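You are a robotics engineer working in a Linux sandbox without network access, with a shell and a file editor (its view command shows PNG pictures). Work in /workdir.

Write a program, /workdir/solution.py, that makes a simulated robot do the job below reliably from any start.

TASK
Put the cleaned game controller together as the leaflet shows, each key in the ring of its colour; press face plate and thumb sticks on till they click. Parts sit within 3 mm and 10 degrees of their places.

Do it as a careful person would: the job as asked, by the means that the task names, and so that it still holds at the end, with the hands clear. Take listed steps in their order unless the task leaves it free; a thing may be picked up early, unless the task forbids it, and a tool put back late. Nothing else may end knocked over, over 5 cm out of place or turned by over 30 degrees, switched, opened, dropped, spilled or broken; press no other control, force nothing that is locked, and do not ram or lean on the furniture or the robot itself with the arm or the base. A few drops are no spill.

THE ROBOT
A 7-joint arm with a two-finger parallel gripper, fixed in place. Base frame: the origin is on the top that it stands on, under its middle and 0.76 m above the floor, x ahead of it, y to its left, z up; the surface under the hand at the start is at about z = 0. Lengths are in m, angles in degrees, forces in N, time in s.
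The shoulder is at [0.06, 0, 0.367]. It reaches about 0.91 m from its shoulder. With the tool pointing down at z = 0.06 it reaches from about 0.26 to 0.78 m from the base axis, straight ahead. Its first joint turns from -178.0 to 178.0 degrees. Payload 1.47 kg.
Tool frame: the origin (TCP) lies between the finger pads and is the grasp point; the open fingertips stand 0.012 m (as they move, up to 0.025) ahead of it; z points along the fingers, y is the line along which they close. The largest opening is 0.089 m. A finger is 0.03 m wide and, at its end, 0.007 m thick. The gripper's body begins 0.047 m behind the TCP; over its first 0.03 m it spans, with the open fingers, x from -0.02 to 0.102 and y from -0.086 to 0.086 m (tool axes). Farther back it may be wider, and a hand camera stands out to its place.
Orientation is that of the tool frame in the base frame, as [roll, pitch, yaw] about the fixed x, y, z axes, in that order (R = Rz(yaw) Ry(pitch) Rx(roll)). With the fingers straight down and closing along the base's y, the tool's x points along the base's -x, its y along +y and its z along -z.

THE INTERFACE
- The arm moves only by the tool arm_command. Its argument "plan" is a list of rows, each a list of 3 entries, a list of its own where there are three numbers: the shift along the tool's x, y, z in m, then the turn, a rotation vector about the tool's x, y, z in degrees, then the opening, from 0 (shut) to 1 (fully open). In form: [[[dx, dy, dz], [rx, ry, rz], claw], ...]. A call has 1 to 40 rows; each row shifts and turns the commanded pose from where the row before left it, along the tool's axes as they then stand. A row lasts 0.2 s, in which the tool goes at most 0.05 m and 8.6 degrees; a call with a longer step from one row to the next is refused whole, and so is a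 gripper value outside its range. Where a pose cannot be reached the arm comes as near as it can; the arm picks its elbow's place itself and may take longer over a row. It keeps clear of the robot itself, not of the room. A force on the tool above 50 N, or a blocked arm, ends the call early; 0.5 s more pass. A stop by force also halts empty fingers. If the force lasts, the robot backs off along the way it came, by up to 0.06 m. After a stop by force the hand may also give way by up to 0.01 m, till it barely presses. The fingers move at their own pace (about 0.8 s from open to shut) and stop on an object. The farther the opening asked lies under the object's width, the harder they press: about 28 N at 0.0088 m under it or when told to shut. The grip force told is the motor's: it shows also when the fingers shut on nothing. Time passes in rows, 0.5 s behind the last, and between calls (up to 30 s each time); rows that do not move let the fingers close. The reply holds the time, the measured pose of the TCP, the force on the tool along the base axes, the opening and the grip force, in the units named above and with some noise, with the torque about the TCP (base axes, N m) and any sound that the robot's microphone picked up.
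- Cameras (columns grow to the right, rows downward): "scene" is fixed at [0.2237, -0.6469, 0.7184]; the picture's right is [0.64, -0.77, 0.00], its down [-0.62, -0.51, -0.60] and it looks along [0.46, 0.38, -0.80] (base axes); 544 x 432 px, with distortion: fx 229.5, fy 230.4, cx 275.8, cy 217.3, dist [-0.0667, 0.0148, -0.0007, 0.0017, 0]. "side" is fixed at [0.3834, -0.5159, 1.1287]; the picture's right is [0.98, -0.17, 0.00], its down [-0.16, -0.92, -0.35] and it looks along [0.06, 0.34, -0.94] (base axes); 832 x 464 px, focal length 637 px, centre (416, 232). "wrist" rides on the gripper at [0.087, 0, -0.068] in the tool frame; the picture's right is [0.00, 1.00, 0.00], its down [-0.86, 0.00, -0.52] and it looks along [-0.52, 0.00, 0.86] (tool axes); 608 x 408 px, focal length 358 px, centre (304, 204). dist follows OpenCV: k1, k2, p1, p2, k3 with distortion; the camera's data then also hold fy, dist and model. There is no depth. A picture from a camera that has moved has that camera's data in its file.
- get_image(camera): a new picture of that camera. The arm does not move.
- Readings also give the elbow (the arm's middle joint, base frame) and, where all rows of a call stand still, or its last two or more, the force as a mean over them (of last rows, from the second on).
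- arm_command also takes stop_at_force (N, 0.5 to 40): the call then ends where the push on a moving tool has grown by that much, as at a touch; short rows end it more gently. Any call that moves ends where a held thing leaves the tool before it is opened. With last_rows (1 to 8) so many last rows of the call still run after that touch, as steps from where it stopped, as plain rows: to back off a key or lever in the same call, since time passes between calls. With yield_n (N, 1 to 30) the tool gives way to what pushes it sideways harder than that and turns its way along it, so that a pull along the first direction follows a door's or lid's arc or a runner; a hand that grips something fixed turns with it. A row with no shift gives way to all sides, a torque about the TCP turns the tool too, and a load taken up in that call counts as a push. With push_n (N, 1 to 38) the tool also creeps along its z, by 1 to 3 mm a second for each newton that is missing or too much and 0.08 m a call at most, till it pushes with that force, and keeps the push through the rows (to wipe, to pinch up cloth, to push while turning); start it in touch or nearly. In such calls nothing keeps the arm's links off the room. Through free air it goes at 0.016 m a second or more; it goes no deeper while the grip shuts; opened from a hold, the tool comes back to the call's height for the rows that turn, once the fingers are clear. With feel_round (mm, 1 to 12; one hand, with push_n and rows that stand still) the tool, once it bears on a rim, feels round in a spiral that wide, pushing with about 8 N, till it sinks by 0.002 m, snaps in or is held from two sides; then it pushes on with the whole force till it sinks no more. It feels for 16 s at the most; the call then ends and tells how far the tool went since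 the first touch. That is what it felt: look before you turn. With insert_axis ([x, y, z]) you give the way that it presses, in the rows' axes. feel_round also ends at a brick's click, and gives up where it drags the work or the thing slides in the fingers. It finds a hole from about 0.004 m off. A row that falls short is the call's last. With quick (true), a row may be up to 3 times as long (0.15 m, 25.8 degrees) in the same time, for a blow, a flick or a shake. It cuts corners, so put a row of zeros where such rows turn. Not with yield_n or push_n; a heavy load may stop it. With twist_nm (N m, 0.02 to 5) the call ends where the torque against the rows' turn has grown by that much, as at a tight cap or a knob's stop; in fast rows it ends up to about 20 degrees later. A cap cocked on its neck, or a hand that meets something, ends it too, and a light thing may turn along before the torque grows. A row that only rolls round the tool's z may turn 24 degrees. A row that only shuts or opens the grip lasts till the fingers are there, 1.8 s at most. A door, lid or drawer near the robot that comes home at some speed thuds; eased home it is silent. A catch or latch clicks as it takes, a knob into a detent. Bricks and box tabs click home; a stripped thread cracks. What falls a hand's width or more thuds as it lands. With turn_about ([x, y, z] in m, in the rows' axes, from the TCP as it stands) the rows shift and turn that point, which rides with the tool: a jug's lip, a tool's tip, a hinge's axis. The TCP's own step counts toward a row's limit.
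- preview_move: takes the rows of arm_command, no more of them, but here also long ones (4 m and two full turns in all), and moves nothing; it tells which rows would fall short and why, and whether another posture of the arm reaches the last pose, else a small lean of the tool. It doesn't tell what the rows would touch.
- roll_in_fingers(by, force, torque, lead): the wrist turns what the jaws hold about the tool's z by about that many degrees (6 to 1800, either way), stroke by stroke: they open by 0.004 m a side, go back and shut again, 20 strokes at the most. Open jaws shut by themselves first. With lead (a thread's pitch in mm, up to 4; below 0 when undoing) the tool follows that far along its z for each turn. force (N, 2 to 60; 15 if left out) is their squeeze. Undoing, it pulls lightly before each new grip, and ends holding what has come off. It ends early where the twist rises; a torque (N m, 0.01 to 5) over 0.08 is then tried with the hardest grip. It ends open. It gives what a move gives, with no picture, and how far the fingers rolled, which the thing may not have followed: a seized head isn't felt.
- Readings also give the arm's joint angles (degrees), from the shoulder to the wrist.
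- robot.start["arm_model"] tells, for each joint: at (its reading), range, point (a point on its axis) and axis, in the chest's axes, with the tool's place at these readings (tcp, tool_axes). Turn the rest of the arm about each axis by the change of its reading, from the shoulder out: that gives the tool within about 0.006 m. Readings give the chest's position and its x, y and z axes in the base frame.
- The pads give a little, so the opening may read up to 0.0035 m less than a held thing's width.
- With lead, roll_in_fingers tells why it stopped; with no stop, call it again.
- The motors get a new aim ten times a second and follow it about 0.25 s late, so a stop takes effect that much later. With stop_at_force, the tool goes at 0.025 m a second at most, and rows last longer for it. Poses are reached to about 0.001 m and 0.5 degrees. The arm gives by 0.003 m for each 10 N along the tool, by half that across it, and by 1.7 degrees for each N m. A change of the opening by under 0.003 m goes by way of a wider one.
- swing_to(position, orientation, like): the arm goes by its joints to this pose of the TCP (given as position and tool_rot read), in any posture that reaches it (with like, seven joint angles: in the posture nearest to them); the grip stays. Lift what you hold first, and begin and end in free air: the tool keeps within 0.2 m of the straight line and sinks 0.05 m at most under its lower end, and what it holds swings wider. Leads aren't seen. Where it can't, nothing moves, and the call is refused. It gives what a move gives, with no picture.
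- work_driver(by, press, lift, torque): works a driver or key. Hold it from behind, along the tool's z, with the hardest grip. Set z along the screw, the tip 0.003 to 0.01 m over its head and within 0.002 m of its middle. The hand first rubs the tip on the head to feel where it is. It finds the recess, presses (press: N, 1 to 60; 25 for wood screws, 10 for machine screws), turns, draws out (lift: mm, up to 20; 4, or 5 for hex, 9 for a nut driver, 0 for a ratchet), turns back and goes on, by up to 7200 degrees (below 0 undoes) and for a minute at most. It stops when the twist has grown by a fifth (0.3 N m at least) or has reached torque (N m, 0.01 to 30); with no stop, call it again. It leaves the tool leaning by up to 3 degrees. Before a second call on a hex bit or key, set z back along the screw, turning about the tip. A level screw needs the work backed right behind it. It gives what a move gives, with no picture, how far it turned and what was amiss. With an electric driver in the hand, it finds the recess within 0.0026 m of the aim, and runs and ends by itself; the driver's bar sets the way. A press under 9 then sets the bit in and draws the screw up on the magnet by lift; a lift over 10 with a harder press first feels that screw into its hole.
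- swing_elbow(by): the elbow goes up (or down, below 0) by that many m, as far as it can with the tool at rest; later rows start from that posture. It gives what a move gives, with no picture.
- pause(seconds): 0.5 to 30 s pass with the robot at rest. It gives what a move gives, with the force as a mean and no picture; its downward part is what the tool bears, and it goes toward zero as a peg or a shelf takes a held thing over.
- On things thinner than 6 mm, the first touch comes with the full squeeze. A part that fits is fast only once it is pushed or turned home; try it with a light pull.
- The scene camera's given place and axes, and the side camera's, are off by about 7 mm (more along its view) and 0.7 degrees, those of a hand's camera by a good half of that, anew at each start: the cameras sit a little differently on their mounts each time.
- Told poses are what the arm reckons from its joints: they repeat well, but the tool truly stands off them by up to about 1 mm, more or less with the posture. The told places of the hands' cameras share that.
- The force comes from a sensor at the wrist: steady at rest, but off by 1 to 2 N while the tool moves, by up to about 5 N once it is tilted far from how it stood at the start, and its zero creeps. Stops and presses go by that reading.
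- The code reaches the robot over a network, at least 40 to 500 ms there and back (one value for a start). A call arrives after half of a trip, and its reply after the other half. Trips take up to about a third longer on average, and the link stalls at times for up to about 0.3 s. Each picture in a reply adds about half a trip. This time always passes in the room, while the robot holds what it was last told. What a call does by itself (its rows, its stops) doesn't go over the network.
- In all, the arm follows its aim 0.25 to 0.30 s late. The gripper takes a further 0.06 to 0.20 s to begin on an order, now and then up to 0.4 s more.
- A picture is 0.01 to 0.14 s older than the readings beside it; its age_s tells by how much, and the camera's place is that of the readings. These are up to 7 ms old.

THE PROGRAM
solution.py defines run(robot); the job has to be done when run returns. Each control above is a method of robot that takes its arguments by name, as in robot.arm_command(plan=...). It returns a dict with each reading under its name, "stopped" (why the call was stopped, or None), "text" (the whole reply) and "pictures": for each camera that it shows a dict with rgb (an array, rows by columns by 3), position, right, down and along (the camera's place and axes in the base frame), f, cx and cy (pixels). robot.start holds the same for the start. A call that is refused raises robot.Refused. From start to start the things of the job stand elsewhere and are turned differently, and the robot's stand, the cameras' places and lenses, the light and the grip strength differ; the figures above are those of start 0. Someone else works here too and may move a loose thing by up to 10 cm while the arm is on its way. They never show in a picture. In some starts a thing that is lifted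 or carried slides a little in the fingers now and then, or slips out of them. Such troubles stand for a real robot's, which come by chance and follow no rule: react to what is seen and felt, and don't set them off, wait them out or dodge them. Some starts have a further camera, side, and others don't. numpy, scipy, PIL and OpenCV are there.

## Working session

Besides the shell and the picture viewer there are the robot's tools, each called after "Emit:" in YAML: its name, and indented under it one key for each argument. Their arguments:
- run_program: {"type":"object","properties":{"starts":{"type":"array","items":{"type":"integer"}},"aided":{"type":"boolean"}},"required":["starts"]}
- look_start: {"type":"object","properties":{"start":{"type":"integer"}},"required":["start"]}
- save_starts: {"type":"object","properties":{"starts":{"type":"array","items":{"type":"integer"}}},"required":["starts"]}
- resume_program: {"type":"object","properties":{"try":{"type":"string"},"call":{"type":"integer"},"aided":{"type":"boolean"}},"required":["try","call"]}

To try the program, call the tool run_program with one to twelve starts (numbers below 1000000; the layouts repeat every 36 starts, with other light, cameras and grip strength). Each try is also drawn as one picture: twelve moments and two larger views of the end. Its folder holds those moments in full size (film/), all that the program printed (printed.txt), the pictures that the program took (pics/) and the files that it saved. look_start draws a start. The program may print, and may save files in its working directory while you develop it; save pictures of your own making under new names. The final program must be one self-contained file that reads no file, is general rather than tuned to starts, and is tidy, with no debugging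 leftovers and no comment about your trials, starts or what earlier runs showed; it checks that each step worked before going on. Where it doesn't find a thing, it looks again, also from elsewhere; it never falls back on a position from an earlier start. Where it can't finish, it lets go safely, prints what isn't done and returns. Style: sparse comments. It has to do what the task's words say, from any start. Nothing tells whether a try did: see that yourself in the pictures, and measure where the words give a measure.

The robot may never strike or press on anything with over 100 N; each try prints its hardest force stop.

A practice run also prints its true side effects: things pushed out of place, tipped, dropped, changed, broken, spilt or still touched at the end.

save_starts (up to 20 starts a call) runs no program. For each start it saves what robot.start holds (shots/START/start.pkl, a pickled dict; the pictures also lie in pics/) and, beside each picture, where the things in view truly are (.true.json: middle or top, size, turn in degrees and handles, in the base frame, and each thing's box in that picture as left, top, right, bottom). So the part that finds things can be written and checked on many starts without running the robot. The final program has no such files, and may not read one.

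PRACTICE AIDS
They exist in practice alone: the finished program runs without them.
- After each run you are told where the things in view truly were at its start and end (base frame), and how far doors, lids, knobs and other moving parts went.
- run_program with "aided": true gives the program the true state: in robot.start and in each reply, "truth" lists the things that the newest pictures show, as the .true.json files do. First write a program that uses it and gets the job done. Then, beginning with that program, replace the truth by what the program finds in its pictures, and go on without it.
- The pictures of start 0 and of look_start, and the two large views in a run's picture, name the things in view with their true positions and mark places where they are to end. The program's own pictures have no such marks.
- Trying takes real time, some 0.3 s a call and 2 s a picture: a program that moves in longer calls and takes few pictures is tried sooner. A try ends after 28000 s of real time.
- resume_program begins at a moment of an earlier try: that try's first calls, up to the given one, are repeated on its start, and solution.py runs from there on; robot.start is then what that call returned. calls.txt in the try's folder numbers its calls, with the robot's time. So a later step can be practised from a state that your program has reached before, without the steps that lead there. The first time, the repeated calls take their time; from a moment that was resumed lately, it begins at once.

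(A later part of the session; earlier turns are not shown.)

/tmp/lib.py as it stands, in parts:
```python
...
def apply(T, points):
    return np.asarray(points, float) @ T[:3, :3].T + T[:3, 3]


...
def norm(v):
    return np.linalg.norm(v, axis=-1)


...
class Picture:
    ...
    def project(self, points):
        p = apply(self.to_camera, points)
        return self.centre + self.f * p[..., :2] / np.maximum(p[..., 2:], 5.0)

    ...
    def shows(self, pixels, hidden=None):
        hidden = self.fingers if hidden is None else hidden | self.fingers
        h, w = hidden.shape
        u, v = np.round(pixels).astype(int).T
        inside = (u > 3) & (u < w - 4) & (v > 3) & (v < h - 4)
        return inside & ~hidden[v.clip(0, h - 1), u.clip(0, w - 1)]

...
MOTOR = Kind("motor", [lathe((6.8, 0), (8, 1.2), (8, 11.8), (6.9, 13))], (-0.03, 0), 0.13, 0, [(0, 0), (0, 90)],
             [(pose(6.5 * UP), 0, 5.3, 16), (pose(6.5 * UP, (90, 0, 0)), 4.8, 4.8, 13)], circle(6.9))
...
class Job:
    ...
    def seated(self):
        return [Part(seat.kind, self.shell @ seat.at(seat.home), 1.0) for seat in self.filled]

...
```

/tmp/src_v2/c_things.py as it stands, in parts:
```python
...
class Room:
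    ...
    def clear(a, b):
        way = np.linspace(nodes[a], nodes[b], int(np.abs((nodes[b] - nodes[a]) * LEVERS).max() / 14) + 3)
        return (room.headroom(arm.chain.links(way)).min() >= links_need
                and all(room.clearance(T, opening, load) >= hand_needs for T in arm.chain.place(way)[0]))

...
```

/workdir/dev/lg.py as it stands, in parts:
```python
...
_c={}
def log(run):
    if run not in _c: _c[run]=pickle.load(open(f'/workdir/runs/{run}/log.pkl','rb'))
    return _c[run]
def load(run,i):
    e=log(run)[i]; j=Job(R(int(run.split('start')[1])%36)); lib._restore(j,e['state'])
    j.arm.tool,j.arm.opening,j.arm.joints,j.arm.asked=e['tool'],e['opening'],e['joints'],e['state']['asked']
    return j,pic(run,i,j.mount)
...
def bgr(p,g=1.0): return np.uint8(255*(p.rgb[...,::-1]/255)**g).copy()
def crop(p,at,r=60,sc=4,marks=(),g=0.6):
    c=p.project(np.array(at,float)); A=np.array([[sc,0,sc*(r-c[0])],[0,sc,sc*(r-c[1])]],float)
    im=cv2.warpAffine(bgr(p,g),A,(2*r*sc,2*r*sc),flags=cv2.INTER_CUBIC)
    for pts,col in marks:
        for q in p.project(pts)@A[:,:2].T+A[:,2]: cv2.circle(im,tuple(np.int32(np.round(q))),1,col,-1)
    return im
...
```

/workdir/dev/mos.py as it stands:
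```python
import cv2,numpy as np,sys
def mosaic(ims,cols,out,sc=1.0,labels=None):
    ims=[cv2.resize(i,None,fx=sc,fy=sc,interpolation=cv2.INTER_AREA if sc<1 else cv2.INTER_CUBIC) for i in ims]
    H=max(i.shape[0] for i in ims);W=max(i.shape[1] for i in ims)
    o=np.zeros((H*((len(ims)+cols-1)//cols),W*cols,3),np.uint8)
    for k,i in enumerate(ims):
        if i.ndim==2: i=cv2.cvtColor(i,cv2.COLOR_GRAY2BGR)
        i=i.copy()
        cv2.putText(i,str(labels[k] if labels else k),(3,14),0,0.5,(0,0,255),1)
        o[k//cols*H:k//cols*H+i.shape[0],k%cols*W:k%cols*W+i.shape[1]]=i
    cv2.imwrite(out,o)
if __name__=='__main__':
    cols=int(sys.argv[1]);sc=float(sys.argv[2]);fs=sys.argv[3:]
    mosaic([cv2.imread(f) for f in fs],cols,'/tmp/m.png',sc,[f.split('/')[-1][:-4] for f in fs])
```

Emit:
run_program:
  starts: [324,325,326,327,328,329,330,331,332,333,334,335]

```text
start 324: the program ran to its end; ended at 886 s after 437 calls; force stops 0; side effects: none; picture: runs/055_start324/film.png
truly, at the start (base frame, m): rumble motor middle [0.274, -0.212, 0.007], turned -74.0 degrees; rumble motor middle [0.434, -0.219, 0.013], turned -41.0 degrees; orange battery middle [0.52, -0.173, 0.013], turned 45.0 degrees; yellow push key middle [0.442, -0.338, 0.01], turned 103.0 degrees; red push key middle [0.491, -0.209, 0.016], turned -60.0 degrees; green push key middle [0.413, -0.319, 0.01], turned -33.0 degrees; blue push key middle [0.423, -0.168, 0.016], turned -45.0 degrees; cross key middle [0.474, -0.256, 0.016], turned 115.0 degrees; face plate middle [0.22, 0.117, 0.011], turned -45.0 degrees; thumb stick middle [0.571, -0.125, 0.018], turned 170.0 degrees; thumb stick middle [0.498, -0.144, 0.018], turned 75.0 degrees; kitchen scale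 tare button middle [0.675, -0.11, 0.019], slid to -0.0 (shut 0.0, open 0.002); kitchen scale middle [0.697, -0.01, 0.009], turned -45.0 degrees; measuring jug middle [0.516, 0.163, 0.073], turned -35.0 degrees; controller shell middle [0.349, -0.011, 0.022], turned -45.0 degrees; blue work mat middle [0.354, -0.007, 0.008], turned -45.0 degrees
truly, at the end (base frame, m): 
truly, parts that move: kitchen scale tare button slides from 0 (shut) to 2 (open) mm: -0 at the start, -0 to -0 on the way, -0 at the end; right bench drawer slides from 0 (shut) to 310 (open) mm: 0 at the start, 0 to 0 on the way, 0 at the end; left bench drawer slides from 0 (shut) to 310 (open) mm: 0 at the start, 0 to 0 on the way, 0 at the end
stopped in row 7: the held thing left the tool; the commanded 
the green key has slid in the fingers
the face plate is no longer where it was seen
filled 11 clicks 3 cpu 156

start 325: the program ran to its end; ended at 542 s after 305 calls; force stops 0; side effects: none; picture: runs/055_start325/film.png
truly, at the start (base frame, m): rumble motor middle [0.557, -0.314, 0.007], turned -160.0 degrees; rumble motor middle [0.668, -0.377, 0.007], turned 137.0 degrees; orange battery middle [0.652, -0.259, 0.013], turned 81.0 degrees; yellow push key middle [0.591, -0.266, 0.016], turned -45.0 degrees; red push key middle [0.414, -0.271, 0.01], turned 145.0 degrees; green push key middle [0.588, -0.433, 0.01], turned 145.0 degrees; blue push key middle [0.564, -0.239, 0.016], turned -45.0 degrees; cross key middle [0.529, -0.383, 0.01], turned -85.0 degrees; face plate middle [0.362, 0.047, 0.011], turned -45.0 degrees; thumb stick middle [0.633, -0.131, 0.018], turned -45.0 degrees; thumb stick middle [0.703, -0.198, 0.018], turned -67.0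 degrees; controller shell middle [0.491, -0.082, 0.022], turned -45.0 degrees; blue work mat middle [0.495, -0.078, 0.008], turned -45.0 degrees; measuring jug middle [0.658, 0.092, 0.073], turned -35.0 degrees; kitchen scale tare button middle [0.816, -0.181, 0.019], slid to -0.0 (shut 0.0, open 0.002)
truly, at the end (base frame, m): rumble motor middle [0.512, -0.146, 0.017], turned -80.0 degrees; rumble motor middle [0.425, -0.059, 0.017], turned -56.0 degrees; orange battery middle [0.507, -0.064, 0.017], turned 135.0 degrees; yellow push key middle [0.547, -0.094, 0.028], turned -164.0 degrees; red push key middle [0.547, -0.113, 0.028], turned -62.0 degrees; green push key middle [0.528, -0.113, 0.028], turned 157.0 degrees; blue push key middle [0.528, -0.094, 0.028], turned 104.0 degrees; cross key middle [0.467, -0.033, 0.028], turned -135.0 degrees; face plate middle [0.489, -0.082, 0.029], turned -45.0 degrees; thumb stick middle [0.475, -0.069, 0.036], turned 137.0 degrees; thumb stick middle [0.502, -0.096, 0.036], turned -65.0 degrees; controller shell middle [0.489, -0.082, 0.022], turned -45.0 degrees; blue work mat middle [0.495, -0.078, 0.008], turned -45.0 degrees; measuring jug middle [0.658, 0.092, 0.073], turned -35.0 degrees; kitchen scale middle [0.838, -0.081, 0.009], turned -45.0 degrees; controller leaflet middle [0.884, -0.389, 0.133], turned -45.0 degrees
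truly, parts that move: kitchen scale tare button slides from 0 (shut) to 2 (open) mm: -0 at the start, -0 to -0 on the way, -0 at the end; right bench drawer slides from 0 (shut) to 310 (open) mm: 0 at the start, 0 to 0 on the way, 0 at the end; left bench drawer slides from 0 (shut) to 310 (open) mm: 0 at the start, 0 to 0 on the way, 0 at the end
filled 11 clicks 3 cpu 68

start 326: the program ran to its end; ended at 661 s after 336 calls; force stops 0; side effects: none; picture: runs/055_start326/film.png
truly, at the start (base frame, m): 
truly, at the end (base frame, m): rumble motor middle [0.427, -0.057, 0.017], turned -127.0 degrees; rumble motor middle [0.514, -0.146, 0.017], turned 109.0 degrees; orange battery middle [0.509, -0.064, 0.017], turned 134.0 degrees; yellow push key middle [0.549, -0.095, 0.028], turned -176.0 degrees; red push key middle [0.549, -0.114, 0.028], turned -82.0 degrees; green push key middle [0.53, -0.113, 0.028], turned -96.0 degrees; blue push key middle [0.53, -0.094, 0.028], turned -93.0 degrees; cross key middle [0.469, -0.032, 0.028], turned 44.0 degrees; face plate middle [0.491, -0.081, 0.029], turned -46.0 degrees; thumb stick middle [0.477, -0.068, 0.036], turned 166.0 degrees; thumb stick middle [0.503, -0.096, 0.036], turned -29.0 degrees; controller shell middle [0.491, -0.081, 0.022], turned -46.0 degrees; blue work mat middle [0.495, -0.078, 0.008], turned -45.0 degrees; kitchen scale tare button middle [0.816, -0.181, 0.019], slid to -0.0 (shut 0.0, open 0.002); measuring jug middle [0.658, 0.092, 0.073], turned -35.0 degrees; kitchen scale middle [0.838, -0.081, 0.009], turned -45.0 degrees
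truly, parts that move: right bench drawer slides from 0 (shut) to 310 (open) mm: 0 at the start, 0 to 0 on the way, 0 at the end; kitchen scale tare button slides from 0 (shut) to 2 (open) mm: -0 at the start, -0 to -0 on the way, -0 at the end
filled 11 clicks 3 cpu 91

start 327: the program ran to its end; ended at 942 s after 454 calls; force stops 0; side effects: none; picture: runs/055_start327/film.png
truly, at the start (base frame, m): rumble motor middle [0.307, -0.205, 0.007], turned 32.0 degrees; rumble motor middle [0.516, -0.275, 0.007], turned 63.0 degrees; orange battery middle [0.557, -0.267, 0.011], turned -42.0 degrees; yellow push key middle [0.608, -0.287, 0.01], turned 4.0 degrees; green push key middle [0.342, -0.138, 0.01], turned -105.0 degrees; blue push key middle [0.465, -0.218, 0.01], turned 105.0 degrees; cross key middle [0.566, -0.195, 0.016], turned 161.0 degrees; face plate middle [0.291, 0.117, 0.011], turned -45.0 degrees; thumb stick middle [0.617, -0.157, 0.018], turned 126.0 degrees; controller shell middle [0.42, -0.011, 0.022], turned -45.0 degrees; blue work mat middle [0.424, -0.007, 0.008], turned -45.0 degrees; right bench drawer middle [0.522, -0.383, -0.127], slid to 0.0 (shut 0.0, open 0.31)
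truly, at the end (base frame, m): rumble motor middle [0.442, -0.078, 0.017], turned -74.0 degrees; rumble motor middle [0.356, 0.011, 0.017], turned -162.0 degrees; orange battery middle [0.438, 0.004, 0.017], turned 135.0 degrees; yellow push key middle [0.478, -0.026, 0.028], turned 142.0 degrees; red push key middle [0.478, -0.045, 0.028], turned -147.0 degrees; green push key middle [0.459, -0.045, 0.028], turned -92.0 degrees; blue push key middle [0.459, -0.026, 0.028], turned -139.0 degrees; cross key middle [0.398, 0.036, 0.028], turned -135.0 degrees; face plate middle [0.42, -0.014, 0.029], turned -45.0 degrees; thumb stick middle [0.406, -0.001, 0.036], turned -72.0 degrees; thumb stick middle [0.433, -0.027, 0.036], turned 71.0 degrees; controller shell middle [0.42, -0.014, 0.022], turned -45.0 degrees; blue work mat middle [0.424, -0.007, 0.008], turned -45.0 degrees; measuring jug middle [0.587, 0.163, 0.073], turned -35.0 degrees; kitchen scale tare button middle [0.745, -0.11, 0.019], slid to -0.0 (shut 0.0, open 0.002); kitchen scale middle [0.767, -0.01, 0.009], turned -45.0 degrees
truly, parts that move: right bench drawer slides from 0 (shut) to 310 (open) mm: 0 at the start, 0 to 0 on the way, 0 at the end; kitchen scale tare button slides from 0 (shut) to 2 (open) mm: -0 at the start, -0 to -0 on the way, -0 at the end; left bench drawer slides from 0 (shut) to 310 (open) mm: 0 at the start, 0 to 0 on the way, 0 at the end
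the held thing left the tool; the commanded pose is now the me
the face plate is no longer where it was seen
the thumb stick is no longer where it was seen
the held thing left the tool; the commanded pose is now the me
filled 11 clicks 3 cpu 183

start 328: the program ran to its end; ended at 617 s after 346 calls; force stops 0; side effects: none; picture: runs/055_start328/film.png
truly, at the start (base frame, m): rumble motor middle [0.605, -0.39, 0.007], turned -76.0 degrees; rumble motor middle [0.629, -0.222, 0.013], turned 116.0 degrees; orange battery middle [0.661, -0.244, 0.013], turned 45.0 degrees; yellow push key middle [0.68, -0.162, 0.016], turned -6.0 degrees; red push key middle [0.443, 0.102, 0.016], turned -123.0 degrees; green push key middle [0.673, -0.34, 0.01], turned 149.0 degrees; blue push key middle [0.616, -0.251, 0.016], turned -43.0 degrees; cross key middle [0.718, -0.213, 0.016], turned -68.0 degrees; face plate middle [0.362, 0.047, 0.011], turned -45.0 degrees; thumb stick middle [0.549, -0.322, 0.012], turned -3.0 degrees; thumb stick middle [0.631, -0.336, 0.012], turned 131.0 degrees; controller shell middle [0.491, -0.082, 0.022], turned -45.0 degrees; blue work mat middle [0.495, -0.078, 0.008], turned -45.0 degrees
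truly, at the end (base frame, m): 
truly, parts that move: kitchen scale tare button slides from 0 (shut) to 2 (open) mm: -0 at the start, -0 to -0 on the way, -0 at the end; right bench drawer slides from 0 (shut) to 310 (open) mm: 0 at the start, 0 to 0 on the way, 0 at the end
the held thing left the tool; the commanded pose is now the me
filled 11 clicks 3 cpu 89

start 329: the program ran to its end; ended at 613 s after 313 calls; force stops 0; side effects: none; picture: runs/055_start329/film.png
truly, at the start (base frame, m): rumble motor middle [0.575, -0.299, 0.013], turned -125.0 degrees; rumble motor middle [0.622, -0.205, 0.013], turned -45.0 degrees; orange battery middle [0.661, -0.244, 0.013], turned 45.0 degrees; yellow push key middle [0.473, -0.342, 0.01], turned 14.0 degrees; red push key middle [0.696, -0.201, 0.016], turned 31.0 degrees; green push key middle [0.618, -0.293, 0.016], turned -45.0 degrees; blue push key middle [0.605, -0.249, 0.016], turned 124.0 degrees; cross key middle [0.654, -0.367, 0.01], turned -61.0 degrees; face plate middle [0.362, 0.047, 0.011], turned -45.0 degrees; thumb stick middle [0.521, -0.387, 0.012], turned -80.0 degrees; thumb stick middle [0.668, -0.166, 0.018], turned -45.0 degrees; controller shell middle [0.491, -0.082, 0.022], turned -45.0 degrees; blue work mat middle [0.495, -0.078, 0.008], turned -45.0 degrees
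truly, at the end (base frame, m): 
truly, parts that move: kitchen scale tare button slides from 0 (shut) to 2 (open) mm: -0 at the start, -0 to -0 on the way, -0 at the end
filled 11 clicks 3 cpu 110

start 330: the program ran to its end; ended at 870 s after 370 calls; force stops 0; side effects: none; picture: runs/055_start330/film.png
truly, at the start (base frame, m): 
truly, at the end (base frame, m): rumble motor middle [0.356, 0.011, 0.017], turned 127.0 degrees; rumble motor middle [0.445, -0.075, 0.017], turned 110.0 degrees; orange battery middle [0.439, 0.006, 0.017], turned -44.0 degrees; yellow push key middle [0.48, -0.023, 0.028], turned -51.0 degrees; red push key middle [0.48, -0.042, 0.028], turned -147.0 degrees; green push key middle [0.461, -0.042, 0.028], turned -88.0 degrees; blue push key middle [0.461, -0.023, 0.028], turned -144.0 degrees; cross key middle [0.399, 0.037, 0.028], turned -44.0 degrees; face plate middle [0.421, -0.011, 0.029], turned -44.0 degrees; thumb stick middle [0.407, 0.001, 0.036], turned 109.0 degrees; thumb stick middle [0.434, -0.025, 0.036], turned -117.0 degrees; controller shell middle [0.421, -0.011, 0.022], turned -44.0 degrees; blue work mat middle [0.424, -0.007, 0.008], turned -45.0 degrees; kitchen scale tare button middle [0.745, -0.11, 0.019], slid to -0.0 (shut 0.0, open 0.002); measuring jug middle [0.587, 0.163, 0.073], turned -35.0 degrees; kitchen scale middle [0.767, -0.011, 0.009], turned -45.0 degrees
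truly, parts that move: kitchen scale tare button slides from 0 (shut) to 2 (open) mm: -0 at the start, -0 to -0 on the way, -0 at the end; left bench drawer slides from 0 (shut) to 310 (open) mm: 0 at the start, 0 to 0 on the way, 0 at the end
the green key has slid in the fingers
filled 11 clicks 3 cpu 128

start 331: the program ran to its end; ended at 809 s after 407 calls; force stops 0; side effects: none; picture: runs/055_start331/film.png
truly, at the start (base frame, m): rumble motor middle [0.264, -0.061, 0.013], turned -155.0 degrees; rumble motor middle [0.509, -0.336, 0.008], turned -45.0 degrees; orange battery middle [0.591, -0.205, 0.013], turned 1.0 degrees; yellow push key middle [0.475, -0.301, 0.01], turned 8.0 degrees; red push key middle [0.594, -0.362, 0.01], turned -83.0 degrees; green push key middle [0.417, -0.41, 0.01], turned -49.0 degrees; blue push key middle [0.628, -0.178, 0.016], turned -62.0 degrees; cross key middle [0.372, -0.305, 0.01], turned -8.0 degrees; face plate middle [0.291, 0.047, 0.011], turned -45.0 degrees; thumb stick middle [0.562, -0.131, 0.018], turned -45.0 degrees; thumb stick middle [0.57, -0.292, 0.018], turned -176.0 degrees; controller shell middle [0.42, -0.082, 0.022], turned -45.0 degrees; blue work mat middle [0.424, -0.078, 0.008], turned -45.0 degrees
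truly, at the end (base frame, m): 
truly, parts that move: right bench drawer slides from 0 (shut) to 310 (open) mm: 0 at the start, 0 to 0 on the way, 0 at the end; kitchen scale tare button slides from 0 (shut) to 2 (open) mm: -0 at the start, -0 to -0 on the way, -0 at the end; left bench drawer slides from 0 (shut) to 310 (open) mm: 0 at the start, 0 to 0 on the way, 0 at the end
the fingers missed the battery
filled 11 clicks 3 cpu 153

start 332: the program ran to its end; ended at 930 s after 441 calls; force stops 0; side effects: none; picture: runs/055_start332/film.png
truly, at the start (base frame, m): rumble motor middle [0.555, -0.138, 0.013], turned -45.0 degrees; rumble motor middle [0.599, -0.364, 0.007], turned 130.0 degrees; orange battery middle [0.544, -0.356, 0.007], turned -76.0 degrees; yellow push key middle [0.533, -0.305, 0.01], turned -62.0 degrees; red push key middle [0.608, -0.323, 0.01], turned 177.0 degrees; green push key middle [0.419, -0.204, 0.01], turned 0.0 degrees; blue push key middle [0.385, -0.221, 0.01], turned 99.0 degrees; cross key middle [0.691, -0.156, 0.016], turned 72.0 degrees; face plate middle [0.326, 0.082, 0.011], turned -45.0 degrees; thumb stick middle [0.612, -0.192, 0.018], turned -127.0 degrees; thumb stick middle [0.633, -0.131, 0.018], turned -45.0 degrees
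truly, at the end (base frame, m): rumble motor middle [0.39, -0.023, 0.017], turned 103.0 degrees; rumble motor middle [0.477, -0.111, 0.017], turned 0.0 degrees; orange battery middle [0.472, -0.029, 0.017], turned -45.0 degrees; yellow push key middle [0.513, -0.059, 0.028], turned 0.0 degrees; red push key middle [0.513, -0.078, 0.028], turned 136.0 degrees; green push key middle [0.493, -0.078, 0.028], turned -17.0 degrees; blue push key middle [0.493, -0.059, 0.028], turned 176.0 degrees; cross key middle [0.433, 0.003, 0.028], turned -45.0 degrees; face plate middle [0.454, -0.046, 0.029], turned -45.0 degrees; thumb stick middle [0.467, -0.06, 0.036], turned 101.0 degrees; thumb stick middle [0.44, -0.033, 0.036], turned 76.0 degrees; controller shell middle [0.454, -0.046, 0.022], turned -45.0 degrees; blue work mat middle [0.46, -0.042, 0.008], turned -45.0 degrees; kitchen scale tare button middle [0.781, -0.146, 0.019], slid to -0.0 (shut 0.0, open 0.002); measuring jug middle [0.622, 0.127, 0.073], turned -35.0 degrees; kitchen scale middle [0.803, -0.046, 0.009], turned -45.0 degrees
truly, parts that move: right bench drawer slides from 0 (shut) to 310 (open) mm: 0 at the start, 0 to 0 on the way, 0 at the end; kitchen scale tare button slides from 0 (shut) to 2 (open) mm: -0 at the start, -0 to -0 on the way, -0 at the end; left bench drawer slides from 0 (shut) to 310 (open) mm: 0 at the start, 0 to 0 on the way, 0 at the end
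the held thing left the tool; the commanded pose is now the me
the held thing left the tool; the commanded pose is now the me
stopped in row 8: the held thing left the tool; the commanded 
filled 11 clicks 3 cpu 154

start 333: the program ran to its end; ended at 678 s after 364 calls; force stops 0; side effects: none; picture: runs/055_start333/film.png
truly, at the start (base frame, m): 
truly, at the end (base frame, m): 
truly, parts that move: right bench drawer slides from 0 (shut) to 310 (open) mm: 0 at the start, 0 to 0 on the way, 0 at the end; kitchen scale tare button slides from 0 (shut) to 2 (open) mm: -0 at the start, -0 to -0 on the way, -0 at the end; left bench drawer slides from 0 (shut) to 310 (open) mm: 0 at the start, 0 to 0 on the way, 0 at the end
the motor is no longer where it was seen
the held thing left the tool; the commanded pose is now the me
filled 11 clicks 3 cpu 125

start 334: the program ran to its end; ended at 708 s after 366 calls; force stops 0; side effects: none; picture: runs/055_start334/film.png
truly, at the start (base frame, m): rumble motor middle [0.483, -0.277, 0.007], turned -158.0 degrees; rumble motor middle [0.515, -0.331, 0.007], turned -36.0 degrees; orange battery middle [0.645, -0.262, 0.013], turned -118.0 degrees; yellow push key middle [0.715, -0.149, 0.016], turned 158.0 degrees; red push key middle [0.595, -0.356, 0.005], turned -45.0 degrees; green push key middle [0.571, -0.281, 0.016], turned 50.0 degrees; blue push key middle [0.651, -0.208, 0.016], turned 60.0 degrees; cross key middle [0.705, -0.2, 0.016], turned -45.0 degrees; face plate middle [0.362, 0.047, 0.011], turned -45.0 degrees; thumb stick middle [0.633, -0.131, 0.018], turned -45.0 degrees; thumb stick middle [0.735, -0.178, 0.018], turned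 38.0 degrees; controller shell middle [0.491, -0.082, 0.022], turned -45.0 degrees; blue work mat middle [0.495, -0.078, 0.008], turned -45.0 degrees
truly, at the end (base frame, m): 
truly, parts that move: kitchen scale tare button slides from 0 (shut) to 2 (open) mm: -0 at the start, -0 to -0 on the way, -0 at the end; right bench drawer slides from 0 (shut) to 310 (open) mm: 0 at the start, 0 to 0 on the way, 0 at the end; left bench drawer slides from 0 (shut) to 310 (open) mm: 0 at the start, 0 to 0 on the way, 0 at the end
filled 11 clicks 3 cpu 133

start 335: the program ran to its end; ended at 650 s after 332 calls; force stops 0; side effects: none; picture: runs/055_start335/film.png
truly, at the start (base frame, m): rumble motor middle [0.5, -0.249, 0.009], turned -149.0 degrees; rumble motor middle [0.275, -0.161, 0.007], turned 118.0 degrees; orange battery middle [0.555, -0.138, 0.013], turned 45.0 degrees; yellow push key middle [0.617, -0.057, 0.016], turned -160.0 degrees; red push key middle [0.324, -0.124, 0.01], turned 60.0 degrees; green push key middle [0.345, -0.204, 0.01], turned -82.0 degrees; blue push key middle [0.466, -0.221, 0.01], turned -25.0 degrees; cross key middle [0.599, -0.094, 0.016], turned -45.0 degrees; face plate middle [0.258, 0.201, 0.011], turned 39.0 degrees; thumb stick middle [0.469, -0.308, 0.012], turned 71.0 degrees; thumb stick middle [0.562, -0.06, 0.018], turned -45.0 degrees; controller shell middle [0.384, 0.024, 0.022], turned -45.0 degrees; blue work mat middle [0.389, 0.028, 0.008], turned -45.0 degrees; kitchen scale tare button middle [0.71, -0.075, 0.019], slid to -0.0 (shut 0.0, open 0.002); measuring jug middle [0.552, 0.198, 0.073], turned -35.0 degrees; kitchen scale middle [0.732, 0.025, 0.009],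 turned -45.0 degrees
truly, at the end (base frame, m): 
truly, parts that move: kitchen scale tare button slides from 0 (shut) to 2 (open) mm: -0 at the start, -0 to -0 on the way, -0 at the end; right bench drawer slides from 0 (shut) to 310 (open) mm: 0 at the start, 0 to 0 on the way, 0 at the end; left bench drawer slides from 0 (shut) to 310 (open) mm: 0 at the start, 0 to 0 on the way, 0 at the end
filled 11 clicks 3 cpu 111
```

```bash
cd /workdir/dev; cat > t_end.py <<'EOF'
from lg import *
import lg
ims,ls=[],[]
for d in sorted(sum((glob.glob('/workdir/runs/'+a+'*') for a in sys.argv[1:]),[])):
    run=d.split('/')[-1]; n=len(log(run)); j,p=load(run,n-2)
    c=p.project(apply(j.shell,(0,0,25))); x=p.project(apply(j.shell,(10,0,25)))-c
    A=cv2.getRotationMatrix2D(tuple(map(float,c)),np.degrees(np.arctan2(x[1],x[0])),21/norm(x)); A[:,2]+=(190,125)-c
    ims.append(cv2.warpAffine(bgr(p,0.7),A,(380,250),flags=cv2.INTER_CUBIC)); ls.append(run); lg._c.clear()
mosaic(ims,4,'/tmp/m.png',1,ls)
EOF
python t_end.py 054 055; grep -h " on " ../runs/05[45]*/notes.txt | wc -l; grep -c "no route\|refused" ../runs/05[45]*/notes.txt | grep -v ":0"
```

```text
52
```

View /tmp/m.png

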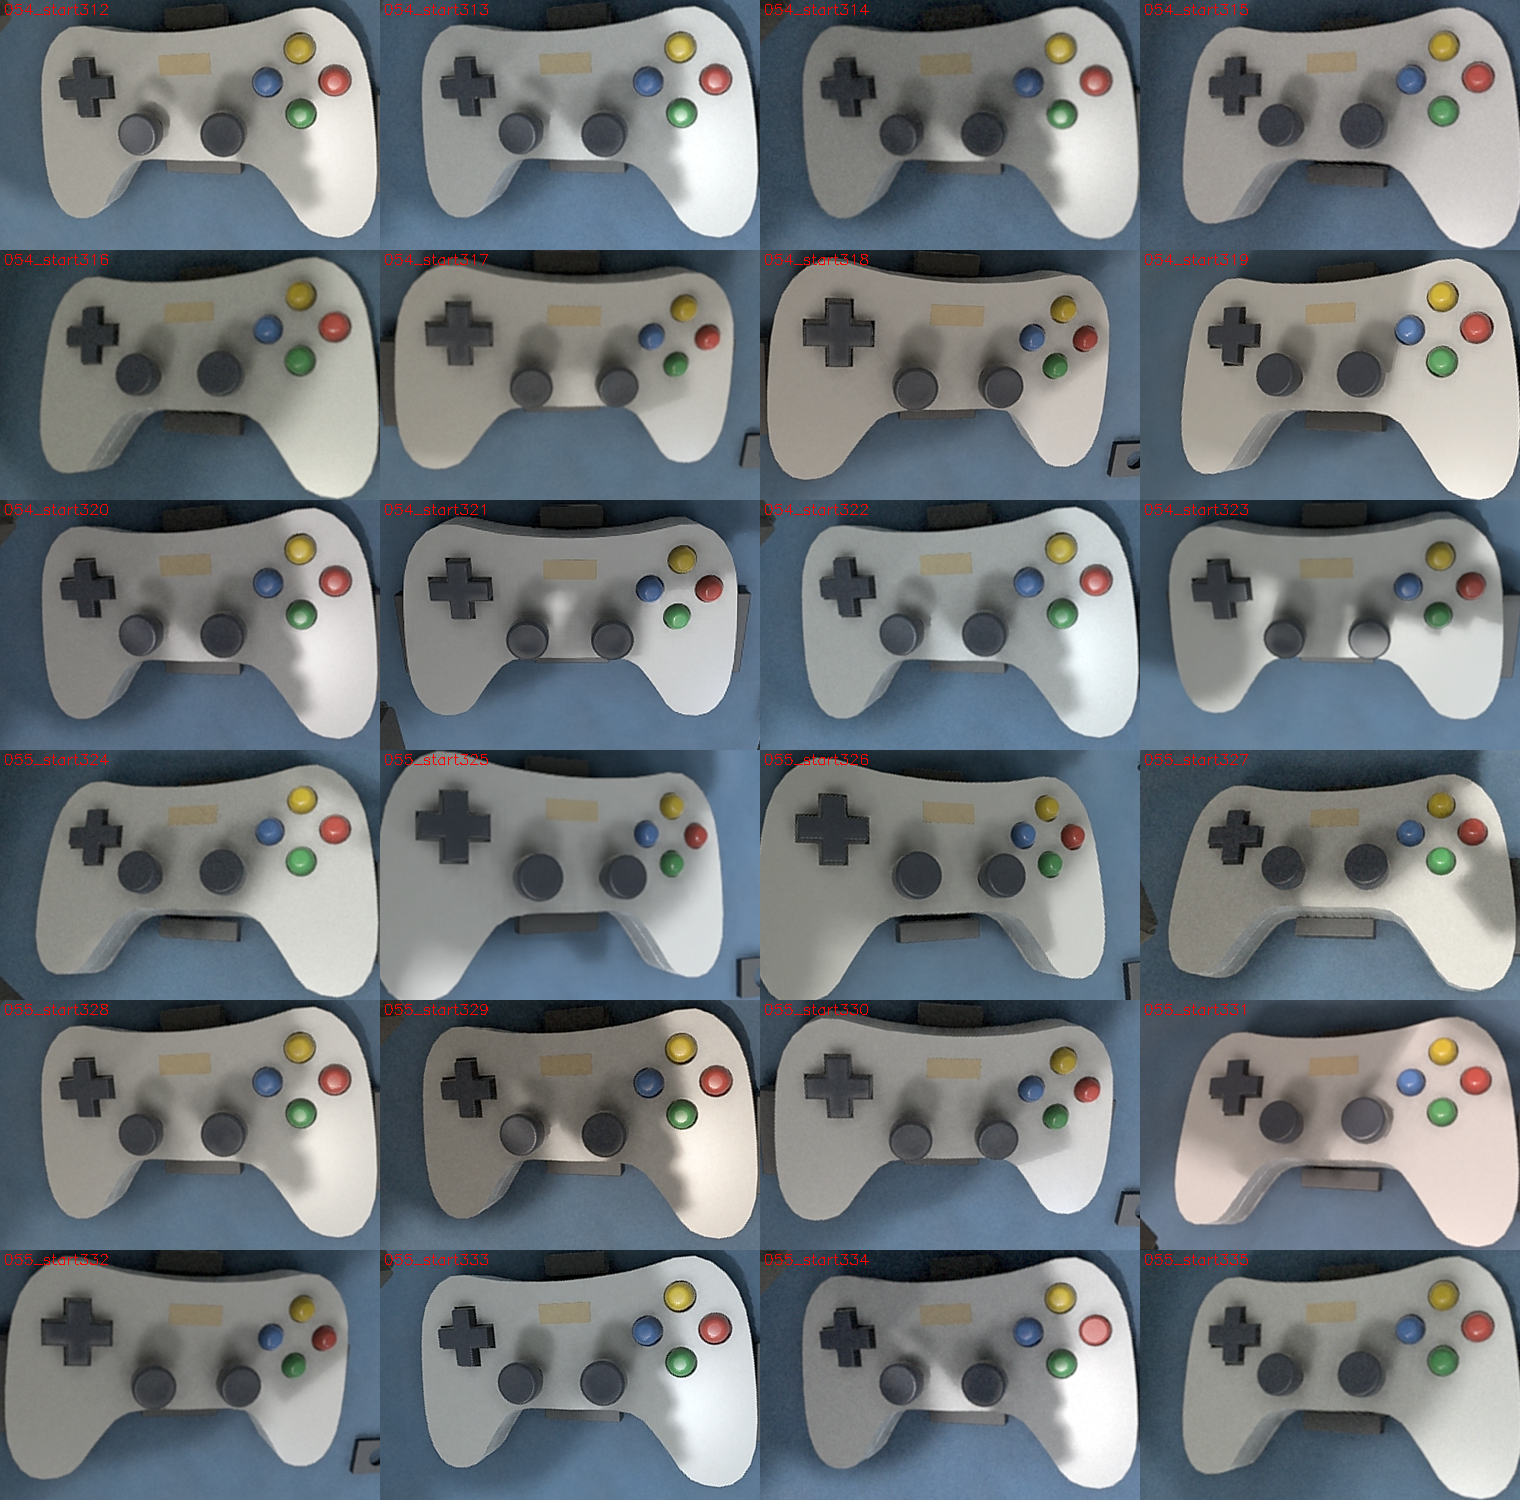

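```bash
cd /workdir; cat dev/flip.py | head -30; grep -h "restage motor\|found motor.* \(8\|9\|7\|10\)[0-9]\.[0-9][0-9] " runs/04[4-9]*/notes.txt runs/05*/notes.txt | wc -l;  grep "restage motor\|restage cross\|restage batt" runs/04[4-9]*/notes.txt runs/05*/notes.txt | cut -c1-120; ls -d runs/04[4-9]* runs/05* | wc -l
```

```text
def _run(robot):
    job=Job(robot); job.prepare()
    for kind,r in ((CROSS_KEY,2),(BATTERY,1),(MOTOR,1)):
      try:
        part=job.locate(kind); c=part.centre
        note('upright',kind.name); job.look(c,130,tilt=-20)
        for rest in (kind.rests[r],kind.grounded(pose(turn=(180,0,0)))):
            room=job.room(part)
            if kind is MOTOR: rest=nudged(rest,8*UP)
            goals=[(s@pose(turn=t*UP)@rest,c+0.3*abs(wrap(t-90))) for s,c in job.stages(kind) for t in ((0,45,90,135) if lean_of(rest)<100 else (0,))]
            plan=choose_hold(job.arm,kind,part.pose,goals,ANY_HOLDS,room,room)
            if not plan: note('TROUBLE','no plan',kind.name); break
            note('turn',kind.name,plan[0].doubt)
            job.pick(part,*plan[:2]); job.set_down(plan[2])
            found=[p for p in job.inspect(plan[2][:3,3]) if p.kind is kind]
            note('seen',[lean_of(p.pose) for p in found],[p.share for p in found]); job.look(plan[2][:3,3],130,tilt=-20)
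            part=min(found,key=lambda p:norm(p.centre-plan[2][:3,3]))
            if part.pose[:3,2]@plan[2][:3,2]<0: part.pose=part.pose@pose(turn=(180,0,0))
            if kind is MOTOR:
                for a in (0,180): job.look(part.centre,130,bearing(part.pose[:3,2])+a,-20)
                break
      except Trouble as t:
        note('TROUBLE',t); job.recover()
34
runs/044_start55/notes.txt:  74 p14 restage battery 16.27 0.00 [-0.1 0.0 23.8] 15.27 [ 0.0 85.0 6.5] 10.76 10.76
runs/044_start55/notes.txt: 196 p27 restage motor 0.06 0.00 [ 1.5 0.0 26.3] 2.35 [ 0.0 85.0 6.5] 45.89 45.89
runs/044_start64/notes.txt:  69 p14 restage battery 13.94 0.00 [ 0.1 0.0 23.8] 14.17 [ 0.0 85.0 6.5] 9.17 9.17
runs/045_start54/notes.txt:  96 p19 restage battery 1.92 0.00 [-12.1  0.0 23.0] 9.65 [ 0.0 85.0 6.5] 12.91 12.91
runs/045_start65/notes.txt: 215 p36 restage motor 89.96 0.00 [-7.5 0.0 26.3] 1.97 [ 80.0 -94.0  6.5] 112.44 112.44
runs/045_start70/notes.txt: 149 p26 restage motor 20.59 0.00 [-12.0  0.0 21.3] 7.71 [ 0.0 -68.0  6.5] 13.60 13.60
runs/046_start39/notes.txt:  79 p14 restage battery 15.85 0.00 [-1.6 0.0 22.8] 16.01 [ 0.0 85.0 6.5] 7.25 7.25
runs/046_start39/notes.txt: 238 p35 restage motor 3.73 0.00 [12.0 0.0 21.3] 7.65 [ 0.0 85.0 6.5] 16.07 16.07
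runs/046_start43/notes.txt: 220 p32 restage motor 89.99 90.00 [ 0.0 0.0 25.2] 6.75 [-0.0 85.0 8.0] 12.03 92.35
runs/046_start43/notes.txt: 279 p35 restage motor 90.00 0.00 [-7.5 0.0 26.3] 1.97 [ 30.0 -94.0  6.5] 80.12 80.12
runs/047_start44/notes.txt: 190 p37 restage motor 61.12 0.00 [-12.0  0.0 25.3] 3.06 [ 80.0 -94.0  6.5] 120.57 120.57
runs/047_start44/notes.txt: 434 p83 restage motor 90.00 90.00 [ 0.0 0.0 20.2] 11.59 [ 0.0 85.0 8.0] 8.40 76.36
runs/047_start44/notes.txt: 485 p86 restage motor 89.98 0.00 [-7.5 0.0 26.3] 1.97 [-30.0 -94.0  6.5] 67.00 67.00
runs/047_start47/notes.txt: 146 p26 restage motor 25.83 0.00 [ 9.0 0.0 20.3] 8.28 [ 0.0 85.0 6.5] 11.84 11.84
runs/048_start51/notes.txt: 124 p20 restage motor 0.02 0.00 [12.0 0.0 23.3] 5.42 [ 0.0 -68.0  6.5] 18.82 18.82
runs/048_start51/notes.txt: 235 p29 restage motor 0.03 0.00 [ 6.0 0.0 24.3] 4.27 [ 0.0 -68.0  6.5] 23.24 23.24
runs/048_start52/notes.txt: 226 p38 restage cross key 1.72 0.00 [ 3.0 0.0 17.7] 18.38 [ 0.0 85.0 10.0] 5.84 5.84
runs/048_start66/notes.txt: 103 p20 restage motor 0.04 0.00 [ 1.5 0.0 22.3] 6.47 [ 0.0 -68.0  6.5] 13.69 13.69
runs/048_start67/notes.txt: 113 p20 restage motor 0.03 0.00 [10.5 0.0 21.3] 7.85 [ 0.0 -68.0  6.5] 13.05 13.05
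runs/049_start204/notes.txt: 190 p26 restage motor 12.56 0.00 [-12.0  0.0 21.3] 7.71 [ 0.0 -68.0  6.5] 13.74 13.74
runs/049_start206/notes.txt: 262 p35 restage cross key 14.55 0.00 [-1.7 0.0 23.7] 14.96 [ 0.0 -68.0 10.0] 9.38 9.38
runs/049_start208/notes.txt:  63 p14 restage battery 13.60 0.00 [ 0.0 0.0 24.8] 11.88 [ 0.0 85.0 6.5] 8.54 8.54
runs/050_start210/notes.txt: 104 p20 restage motor 0.01 0.00 [-3.0 0.0 23.3] 5.45 [ 0.0 -68.0  6.5] 14.84 14.84
runs/051_start302/notes.txt: 204 p32 restage cross key 19.79 0.00 [ 4.5 -0.0 18.7] 17.79 [-0.0 85.0 10.0] 8.39 8.39
runs/051_start303/notes.txt: 141 p20 restage motor 0.02 0.00 [12.0 0.0 22.3] 6.38 [ 0.0 -68.0  6.5] 17.52 17.52
runs/051_start303/notes.txt: 251 p29 restage motor 0.00 0.00 [ 6.0 0.0 25.3] 3.28 [ 0.0 -68.0  6.5] 30.37 30.37
runs/051_start307/notes.txt:  84 p14 restage battery 15.26 0.00 [ 0.1 -0.0 21.0] 14.16 [ 0.0 85.0 6.5] 9.92 9.92
runs/051_start307/notes.txt: 237 p29 restage motor 0.03 0.00 [-0.0 0.0 26.3] 2.35 [ 80.0 -94.0  6.5] 96.22 96.22
runs/051_start310/notes.txt: 162 p26 restage motor 2.29 0.00 [10.5 0.0 24.3] 4.38 [ 0.0 85.0 6.5] 18.52 18.52
runs/054_start312/notes.txt: 167 p26 restage motor 12.98 0.00 [12.0 0.0 21.3] 7.83 [ 0.0 -68.0  6.5] 12.85 12.85
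runs/054_start314/notes.txt: 127 p20 restage motor 11.86 0.00 [13.5 0.0 22.3] 6.49 [ 0.0 -68.0  6.5] 15.18 15.18
runs/054_start314/notes.txt: 376 p51 restage cross key 15.80 0.00 [-0.3 0.0 25.7] 13.28 [ 0.0 -68.0 10.0] 9.69 9.69
runs/054_start316/notes.txt:  85 p14 restage battery 12.84 0.00 [ 0.1 0.0 23.8] 14.17 [ 0.0 85.0 6.5] 8.39 8.39
runs/054_start319/notes.txt: 121 p20 restage motor 0.05 0.00 [10.5 0.0 21.3] 7.85 [ 0.0 -68.0  6.5] 13.38 13.38
runs/054_start322/notes.txt: 144 p26 restage motor 21.65 0.00 [-12.0  0.0 21.3] 7.71 [ -0.0 -68.0  6.5] 13.74 13.74
runs/055_start326/notes.txt:  58 p14 restage battery 13.41 0.00 [-7.7 0.0 24.0] 11.74 [ -0.0 -68.0  6.5] 11.37 11.37
runs/055_start327/notes.txt:  86 p14 restage battery 15.38 0.00 [-0.1 0.0 23.8] 15.27 [ 0.0 85.0 6.5] 7.50 7.50
runs/055_start331/notes.txt: 139 p23 restage motor 89.96 90.00 [ 0.0 0.0 25.2] 6.75 [ 0.0 85.0 8.0] 14.30 118.38
runs/055_start331/notes.txt: 195 p26 restage motor 89.98 0.00 [-9.0 0.0 26.3] 1.97 [140.0 -94.0  6.5] 78.97 78.97
runs/055_start335/notes.txt: 130 p20 restage motor 26.52 0.00 [-7.5 0.0 20.3] 8.28 [ 0.0 85.0 6.5] 11.79 11.79
88
```

```bash
cd /workdir; sed -n 14,42p runs/055_start331/notes.txt | cut -c1-110; cd dev; cat > t_see.py <<'EOF'
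from lg import *
lib.note=lambda *a:None
run='055_start331'; ims=[];ls=[]
for i in range(22,40):
    j,p=load(run,i); j2,_=load(run,i+1); j3,_=load(run,min(i+2,41))
    ms=[q for jj in (j,j2,j3) for q in jj.loose if q.kind is MOTOR]+[q for q in j.seated() if q.kind is MOTOR]
    ms=[q for q in ms if p.shows(p.project(q.centre)[None])[0]]
    if not ms: continue
    q=min(ms,key=lambda q:norm(p.project(q.centre)-p.centre))
    ims.append(crop(p,q.centre,r=37,sc=4,g=0.8)); ls.append(f'p{i}')
mosaic(ims[:15],5,'/tmp/m.png',1,ls[:15])
EOF
python t_see.py
```

```text
 121 p19 down [-0.2 -0.5] 5.07 8.50
 129 p20 shell [-0.2 -0.1 -0.1 -0.1] 1.00
 129 p20 sits battery [-0.1 -0.8 0.1] 0.90 0.00
 132 p21 shell [ 0.1 0.1 -0.1 -0.0] 0.95
 132 p21 sits battery [ 0.1 -0.9 -0.0] 0.89 0.06
 139 p23 found motor [ 242.1 -117.4  2.1] 89.96 0.46
 139 p23 restage motor 89.96 90.00 [ 0.0 0.0 25.2] 6.75 [ 0.0 85.0 8.0] 14.30 118.38
 166 p24 hover [0.3 0.7 0.0] 0.38
 172 p24 gripped 12.80 [ 0.1 0.8 -1.6]
 195 p26 found motor [-0.4 84.5 7.1] 89.98 0.55
 195 p26 restage motor 89.98 0.00 [-9.0 0.0 26.3] 1.97 [140.0 -94.0  6.5] 78.97 78.97
 214 p27 hover [-0.1 -0.1 0.0] 0.59
 220 p27 gripped 16.00 [ 0.6 -0.7 0.2]
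 250 p29 found motor [141.3 -94.1  5.7] 0.04 0.69
 250 p29 hold [ 0.0 0.0 26.3] 0.00 16 2.32 25.88
 264 p30 hover [-0.3 -0.5 -0.0] 0.60
 270 p30 gripped 16.00 [-0.1 -0.5 -0.4]
 274 p31 in hand [-0.2 -0.2 0.5 -1.1] 0.91
 274 p31 shell [-0.2 -0.0 -0.0 -0.1] 0.96
 279 p31 down [-0.2 0.4] 10.33 12.50
 287 p32 shell [ 0.1 -0.4 0.2 0.0] 0.95
 287 p32 sits motor [ 0.8 -0.3 -0.0] 0.85 0.05
 290 p33 shell [-0.0 -0.1 -0.0 -0.1] 0.94
 290 p33 sits motor [ 0.4 -0.4 -0.1] 0.67 0.10
 355 p46 found motor [-125.0 -94.9  6.3] 0.04 0.63
 355 p46 hold [ 0.0 0.0 26.3] 0.00 16 2.32 36.30
 370 p47 hover [ 0.7 0.0 -0.0] 0.58
 375 p47 gripped 16.00 [-0.0 -0.2 -0.4]
 381 p47 halved [-55.9 17.0 47.5 151.2 105.1 -12.4 19.7] [-44.3 17.7 31.7 147.9 70.1 -1.7 -38.8]
```

View /tmp/m.png

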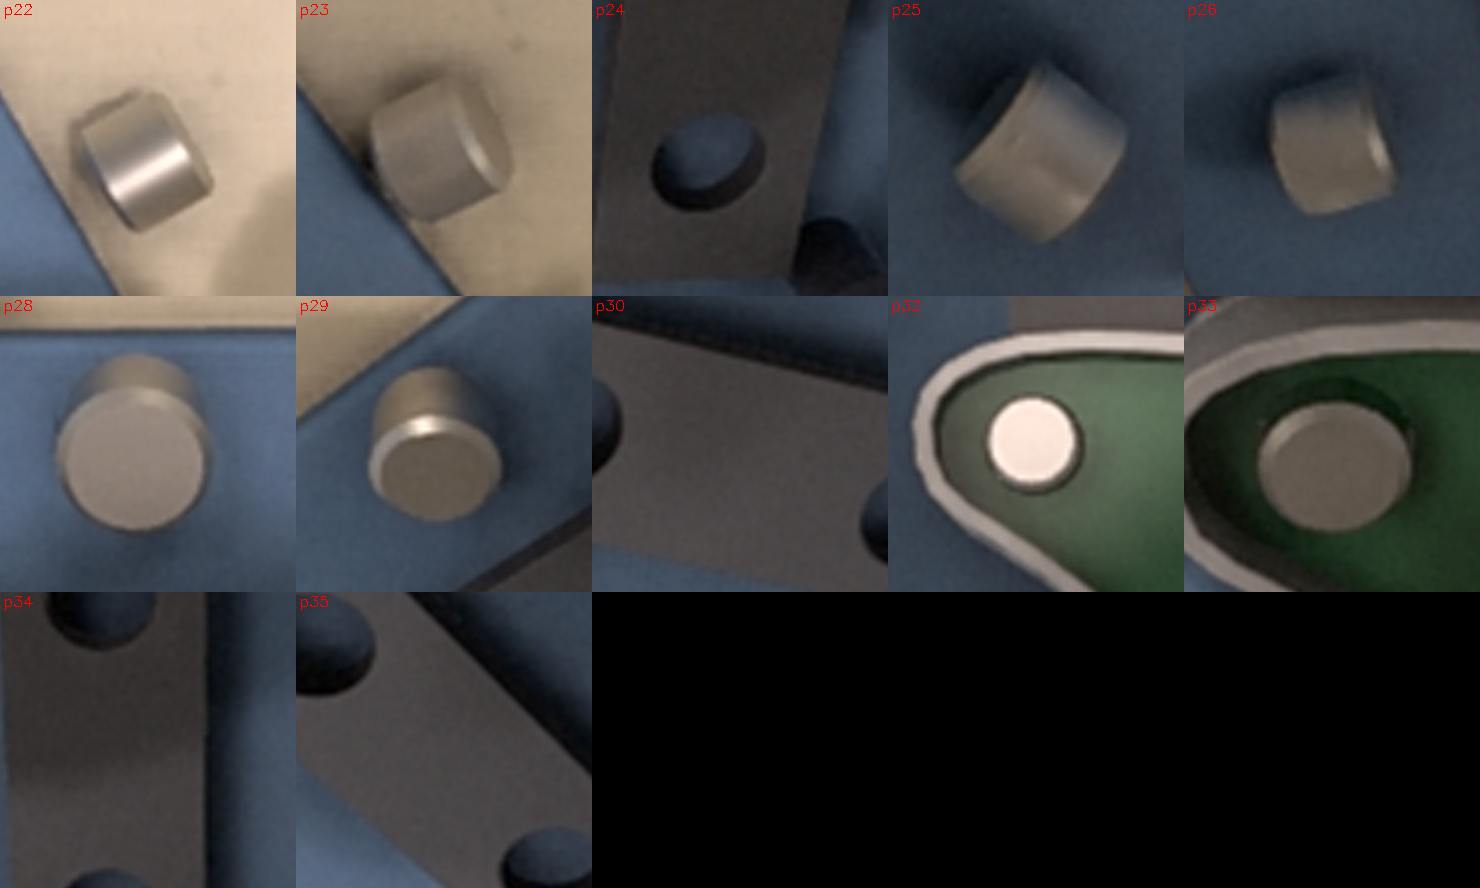

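```bash
cd /workdir; python - <<'EOF'
import json,glob
for s in range(36):
    T={}
    for f in glob.glob(f'/workdir/shots/{s}/pics/*.true.json'):
        d=json.load(open(f)); d=d if isinstance(d,list) else d.get('things',d)
        for t in d:
            if t.get('tilt',0)>40: T[str(t.get('centre'))]={k:v for k,v in t.items() if k!='box'}
    for t in T.values(): print(s,t)
EOF
tail -3 runs/055_start331/calls.txt; grep -n " 28[0-9]\.[0-9] s" runs/055_start331/calls.txt
```

```text
12 {'name': 'blue push key', 'centre': [0.425, -0.256, 0.006], 'size': [0.011, 0.011, 0.02], 'yaw': -48.0, 'tilt': 90, 'foot_top_z': [-0.002, 0.013]}
35 {'name': 'yellow push key', 'centre': [0.441, -0.344, 0.005], 'size': [0.011, 0.011, 0.02], 'yaw': -49.0, 'tilt': 90, 'foot_top_z': [-0.002, 0.013]}
404 807.4 s get_image
405 809.1 s swing_to
406 809.2 s get_image
126:126 280.2 s arm_command
127:127 281.9 s arm_command
128:128 283.4 s swing_to
129:129 284.9 s swing_to
130:130 287.0 s arm_command
131:131 287.1 s get_image
132:132 288.8 s swing_to
```

```bash
cd /workdir; python - <<'EOF'
import json,glob
for f in glob.glob(f'/workdir/shots/7/pics/*.true.json'):
    d=json.load(open(f)); d=d if isinstance(d,list) else d.get('things',d)
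    for t in d:
        if 'motor' in t['name']: print(f,t)
EOF
cat > solution.py <<'EOF'
def run(robot):
    for t in robot.get_image(camera='wrist').get('truth',[]):
        if 'motor' in str(t.get('name')): print('  ',t)
EOF
```

```text
(no output)
```

Emit:
resume_program:
  try: "055_start331"
  call: 130
  aided: true

```text
start 331: the program ran to its end; ended at 287 s after 1 calls; force stops 0; side effects: none; picture: runs/056_start331/film.png
truly, at the start (base frame, m): rumble motor middle [0.264, -0.061, 0.013], turned -155.0 degrees; rumble motor middle [0.509, -0.336, 0.008], turned -45.0 degrees; orange battery middle [0.591, -0.205, 0.013], turned 1.0 degrees; yellow push key middle [0.475, -0.301, 0.01], turned 8.0 degrees; red push key middle [0.594, -0.362, 0.01], turned -83.0 degrees; green push key middle [0.417, -0.41, 0.01], turned -49.0 degrees; blue push key middle [0.628, -0.178, 0.016], turned -62.0 degrees; cross key middle [0.372, -0.305, 0.01], turned -8.0 degrees; face plate middle [0.291, 0.047, 0.011], turned -45.0 degrees; thumb stick middle [0.562, -0.131, 0.018], turned -45.0 degrees; thumb stick middle [0.57, -0.292, 0.018], turned -176.0 degrees; controller shell middle [0.42, -0.082, 0.022], turned -45.0 degrees; blue work mat middle [0.424, -0.078, 0.008], turned -45.0 degrees
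truly, at the end (base frame, m): 
truly, parts that move: right bench drawer slides from 0 (shut) to 310 (open) mm: 0 at the start, 0 to 0 on the way, 0 at the end; kitchen scale tare button slides from 0 (shut) to 2 (open) mm: -0 at the start, -0 to -0 on the way, -0 at the end
```

```bash
cd /workdir; cat > solution.py <<'EOF'
def run(robot):
    for k in range(6):
        n=0
        for t in robot.get_image(camera='wrist').get('truth',[])+robot.get_image(camera='scene').get('truth',[]):
            if 'motor' in str(t.get('name')): print('  ',t); n+=1
        if n: return
        robot.arm_command(plan=[[[0,0,0],[0,0,20],1]]*3)
EOF
```

```text
(no output)
```

Emit:
resume_program:
  try: "055_start331"
  call: 130
  aided: true

```text
start 331: the program ran to its end; ended at 298 s after 18 calls; force stops 0; side effects: none; picture: runs/057_start331/film.png
truly, at the start (base frame, m): rumble motor middle [0.264, -0.061, 0.013], turned -155.0 degrees; rumble motor middle [0.509, -0.336, 0.008], turned -45.0 degrees; orange battery middle [0.591, -0.205, 0.013], turned 1.0 degrees; yellow push key middle [0.475, -0.301, 0.01], turned 8.0 degrees; red push key middle [0.594, -0.362, 0.01], turned -83.0 degrees; green push key middle [0.417, -0.41, 0.01], turned -49.0 degrees; blue push key middle [0.628, -0.178, 0.016], turned -62.0 degrees; cross key middle [0.372, -0.305, 0.01], turned -8.0 degrees; face plate middle [0.291, 0.047, 0.011], turned -45.0 degrees; thumb stick middle [0.562, -0.131, 0.018], turned -45.0 degrees; thumb stick middle [0.57, -0.292, 0.018], turned -176.0 degrees; controller shell middle [0.42, -0.082, 0.022], turned -45.0 degrees; blue work mat middle [0.424, -0.078, 0.008], turned -45.0 degrees
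truly, at the end (base frame, m):
```

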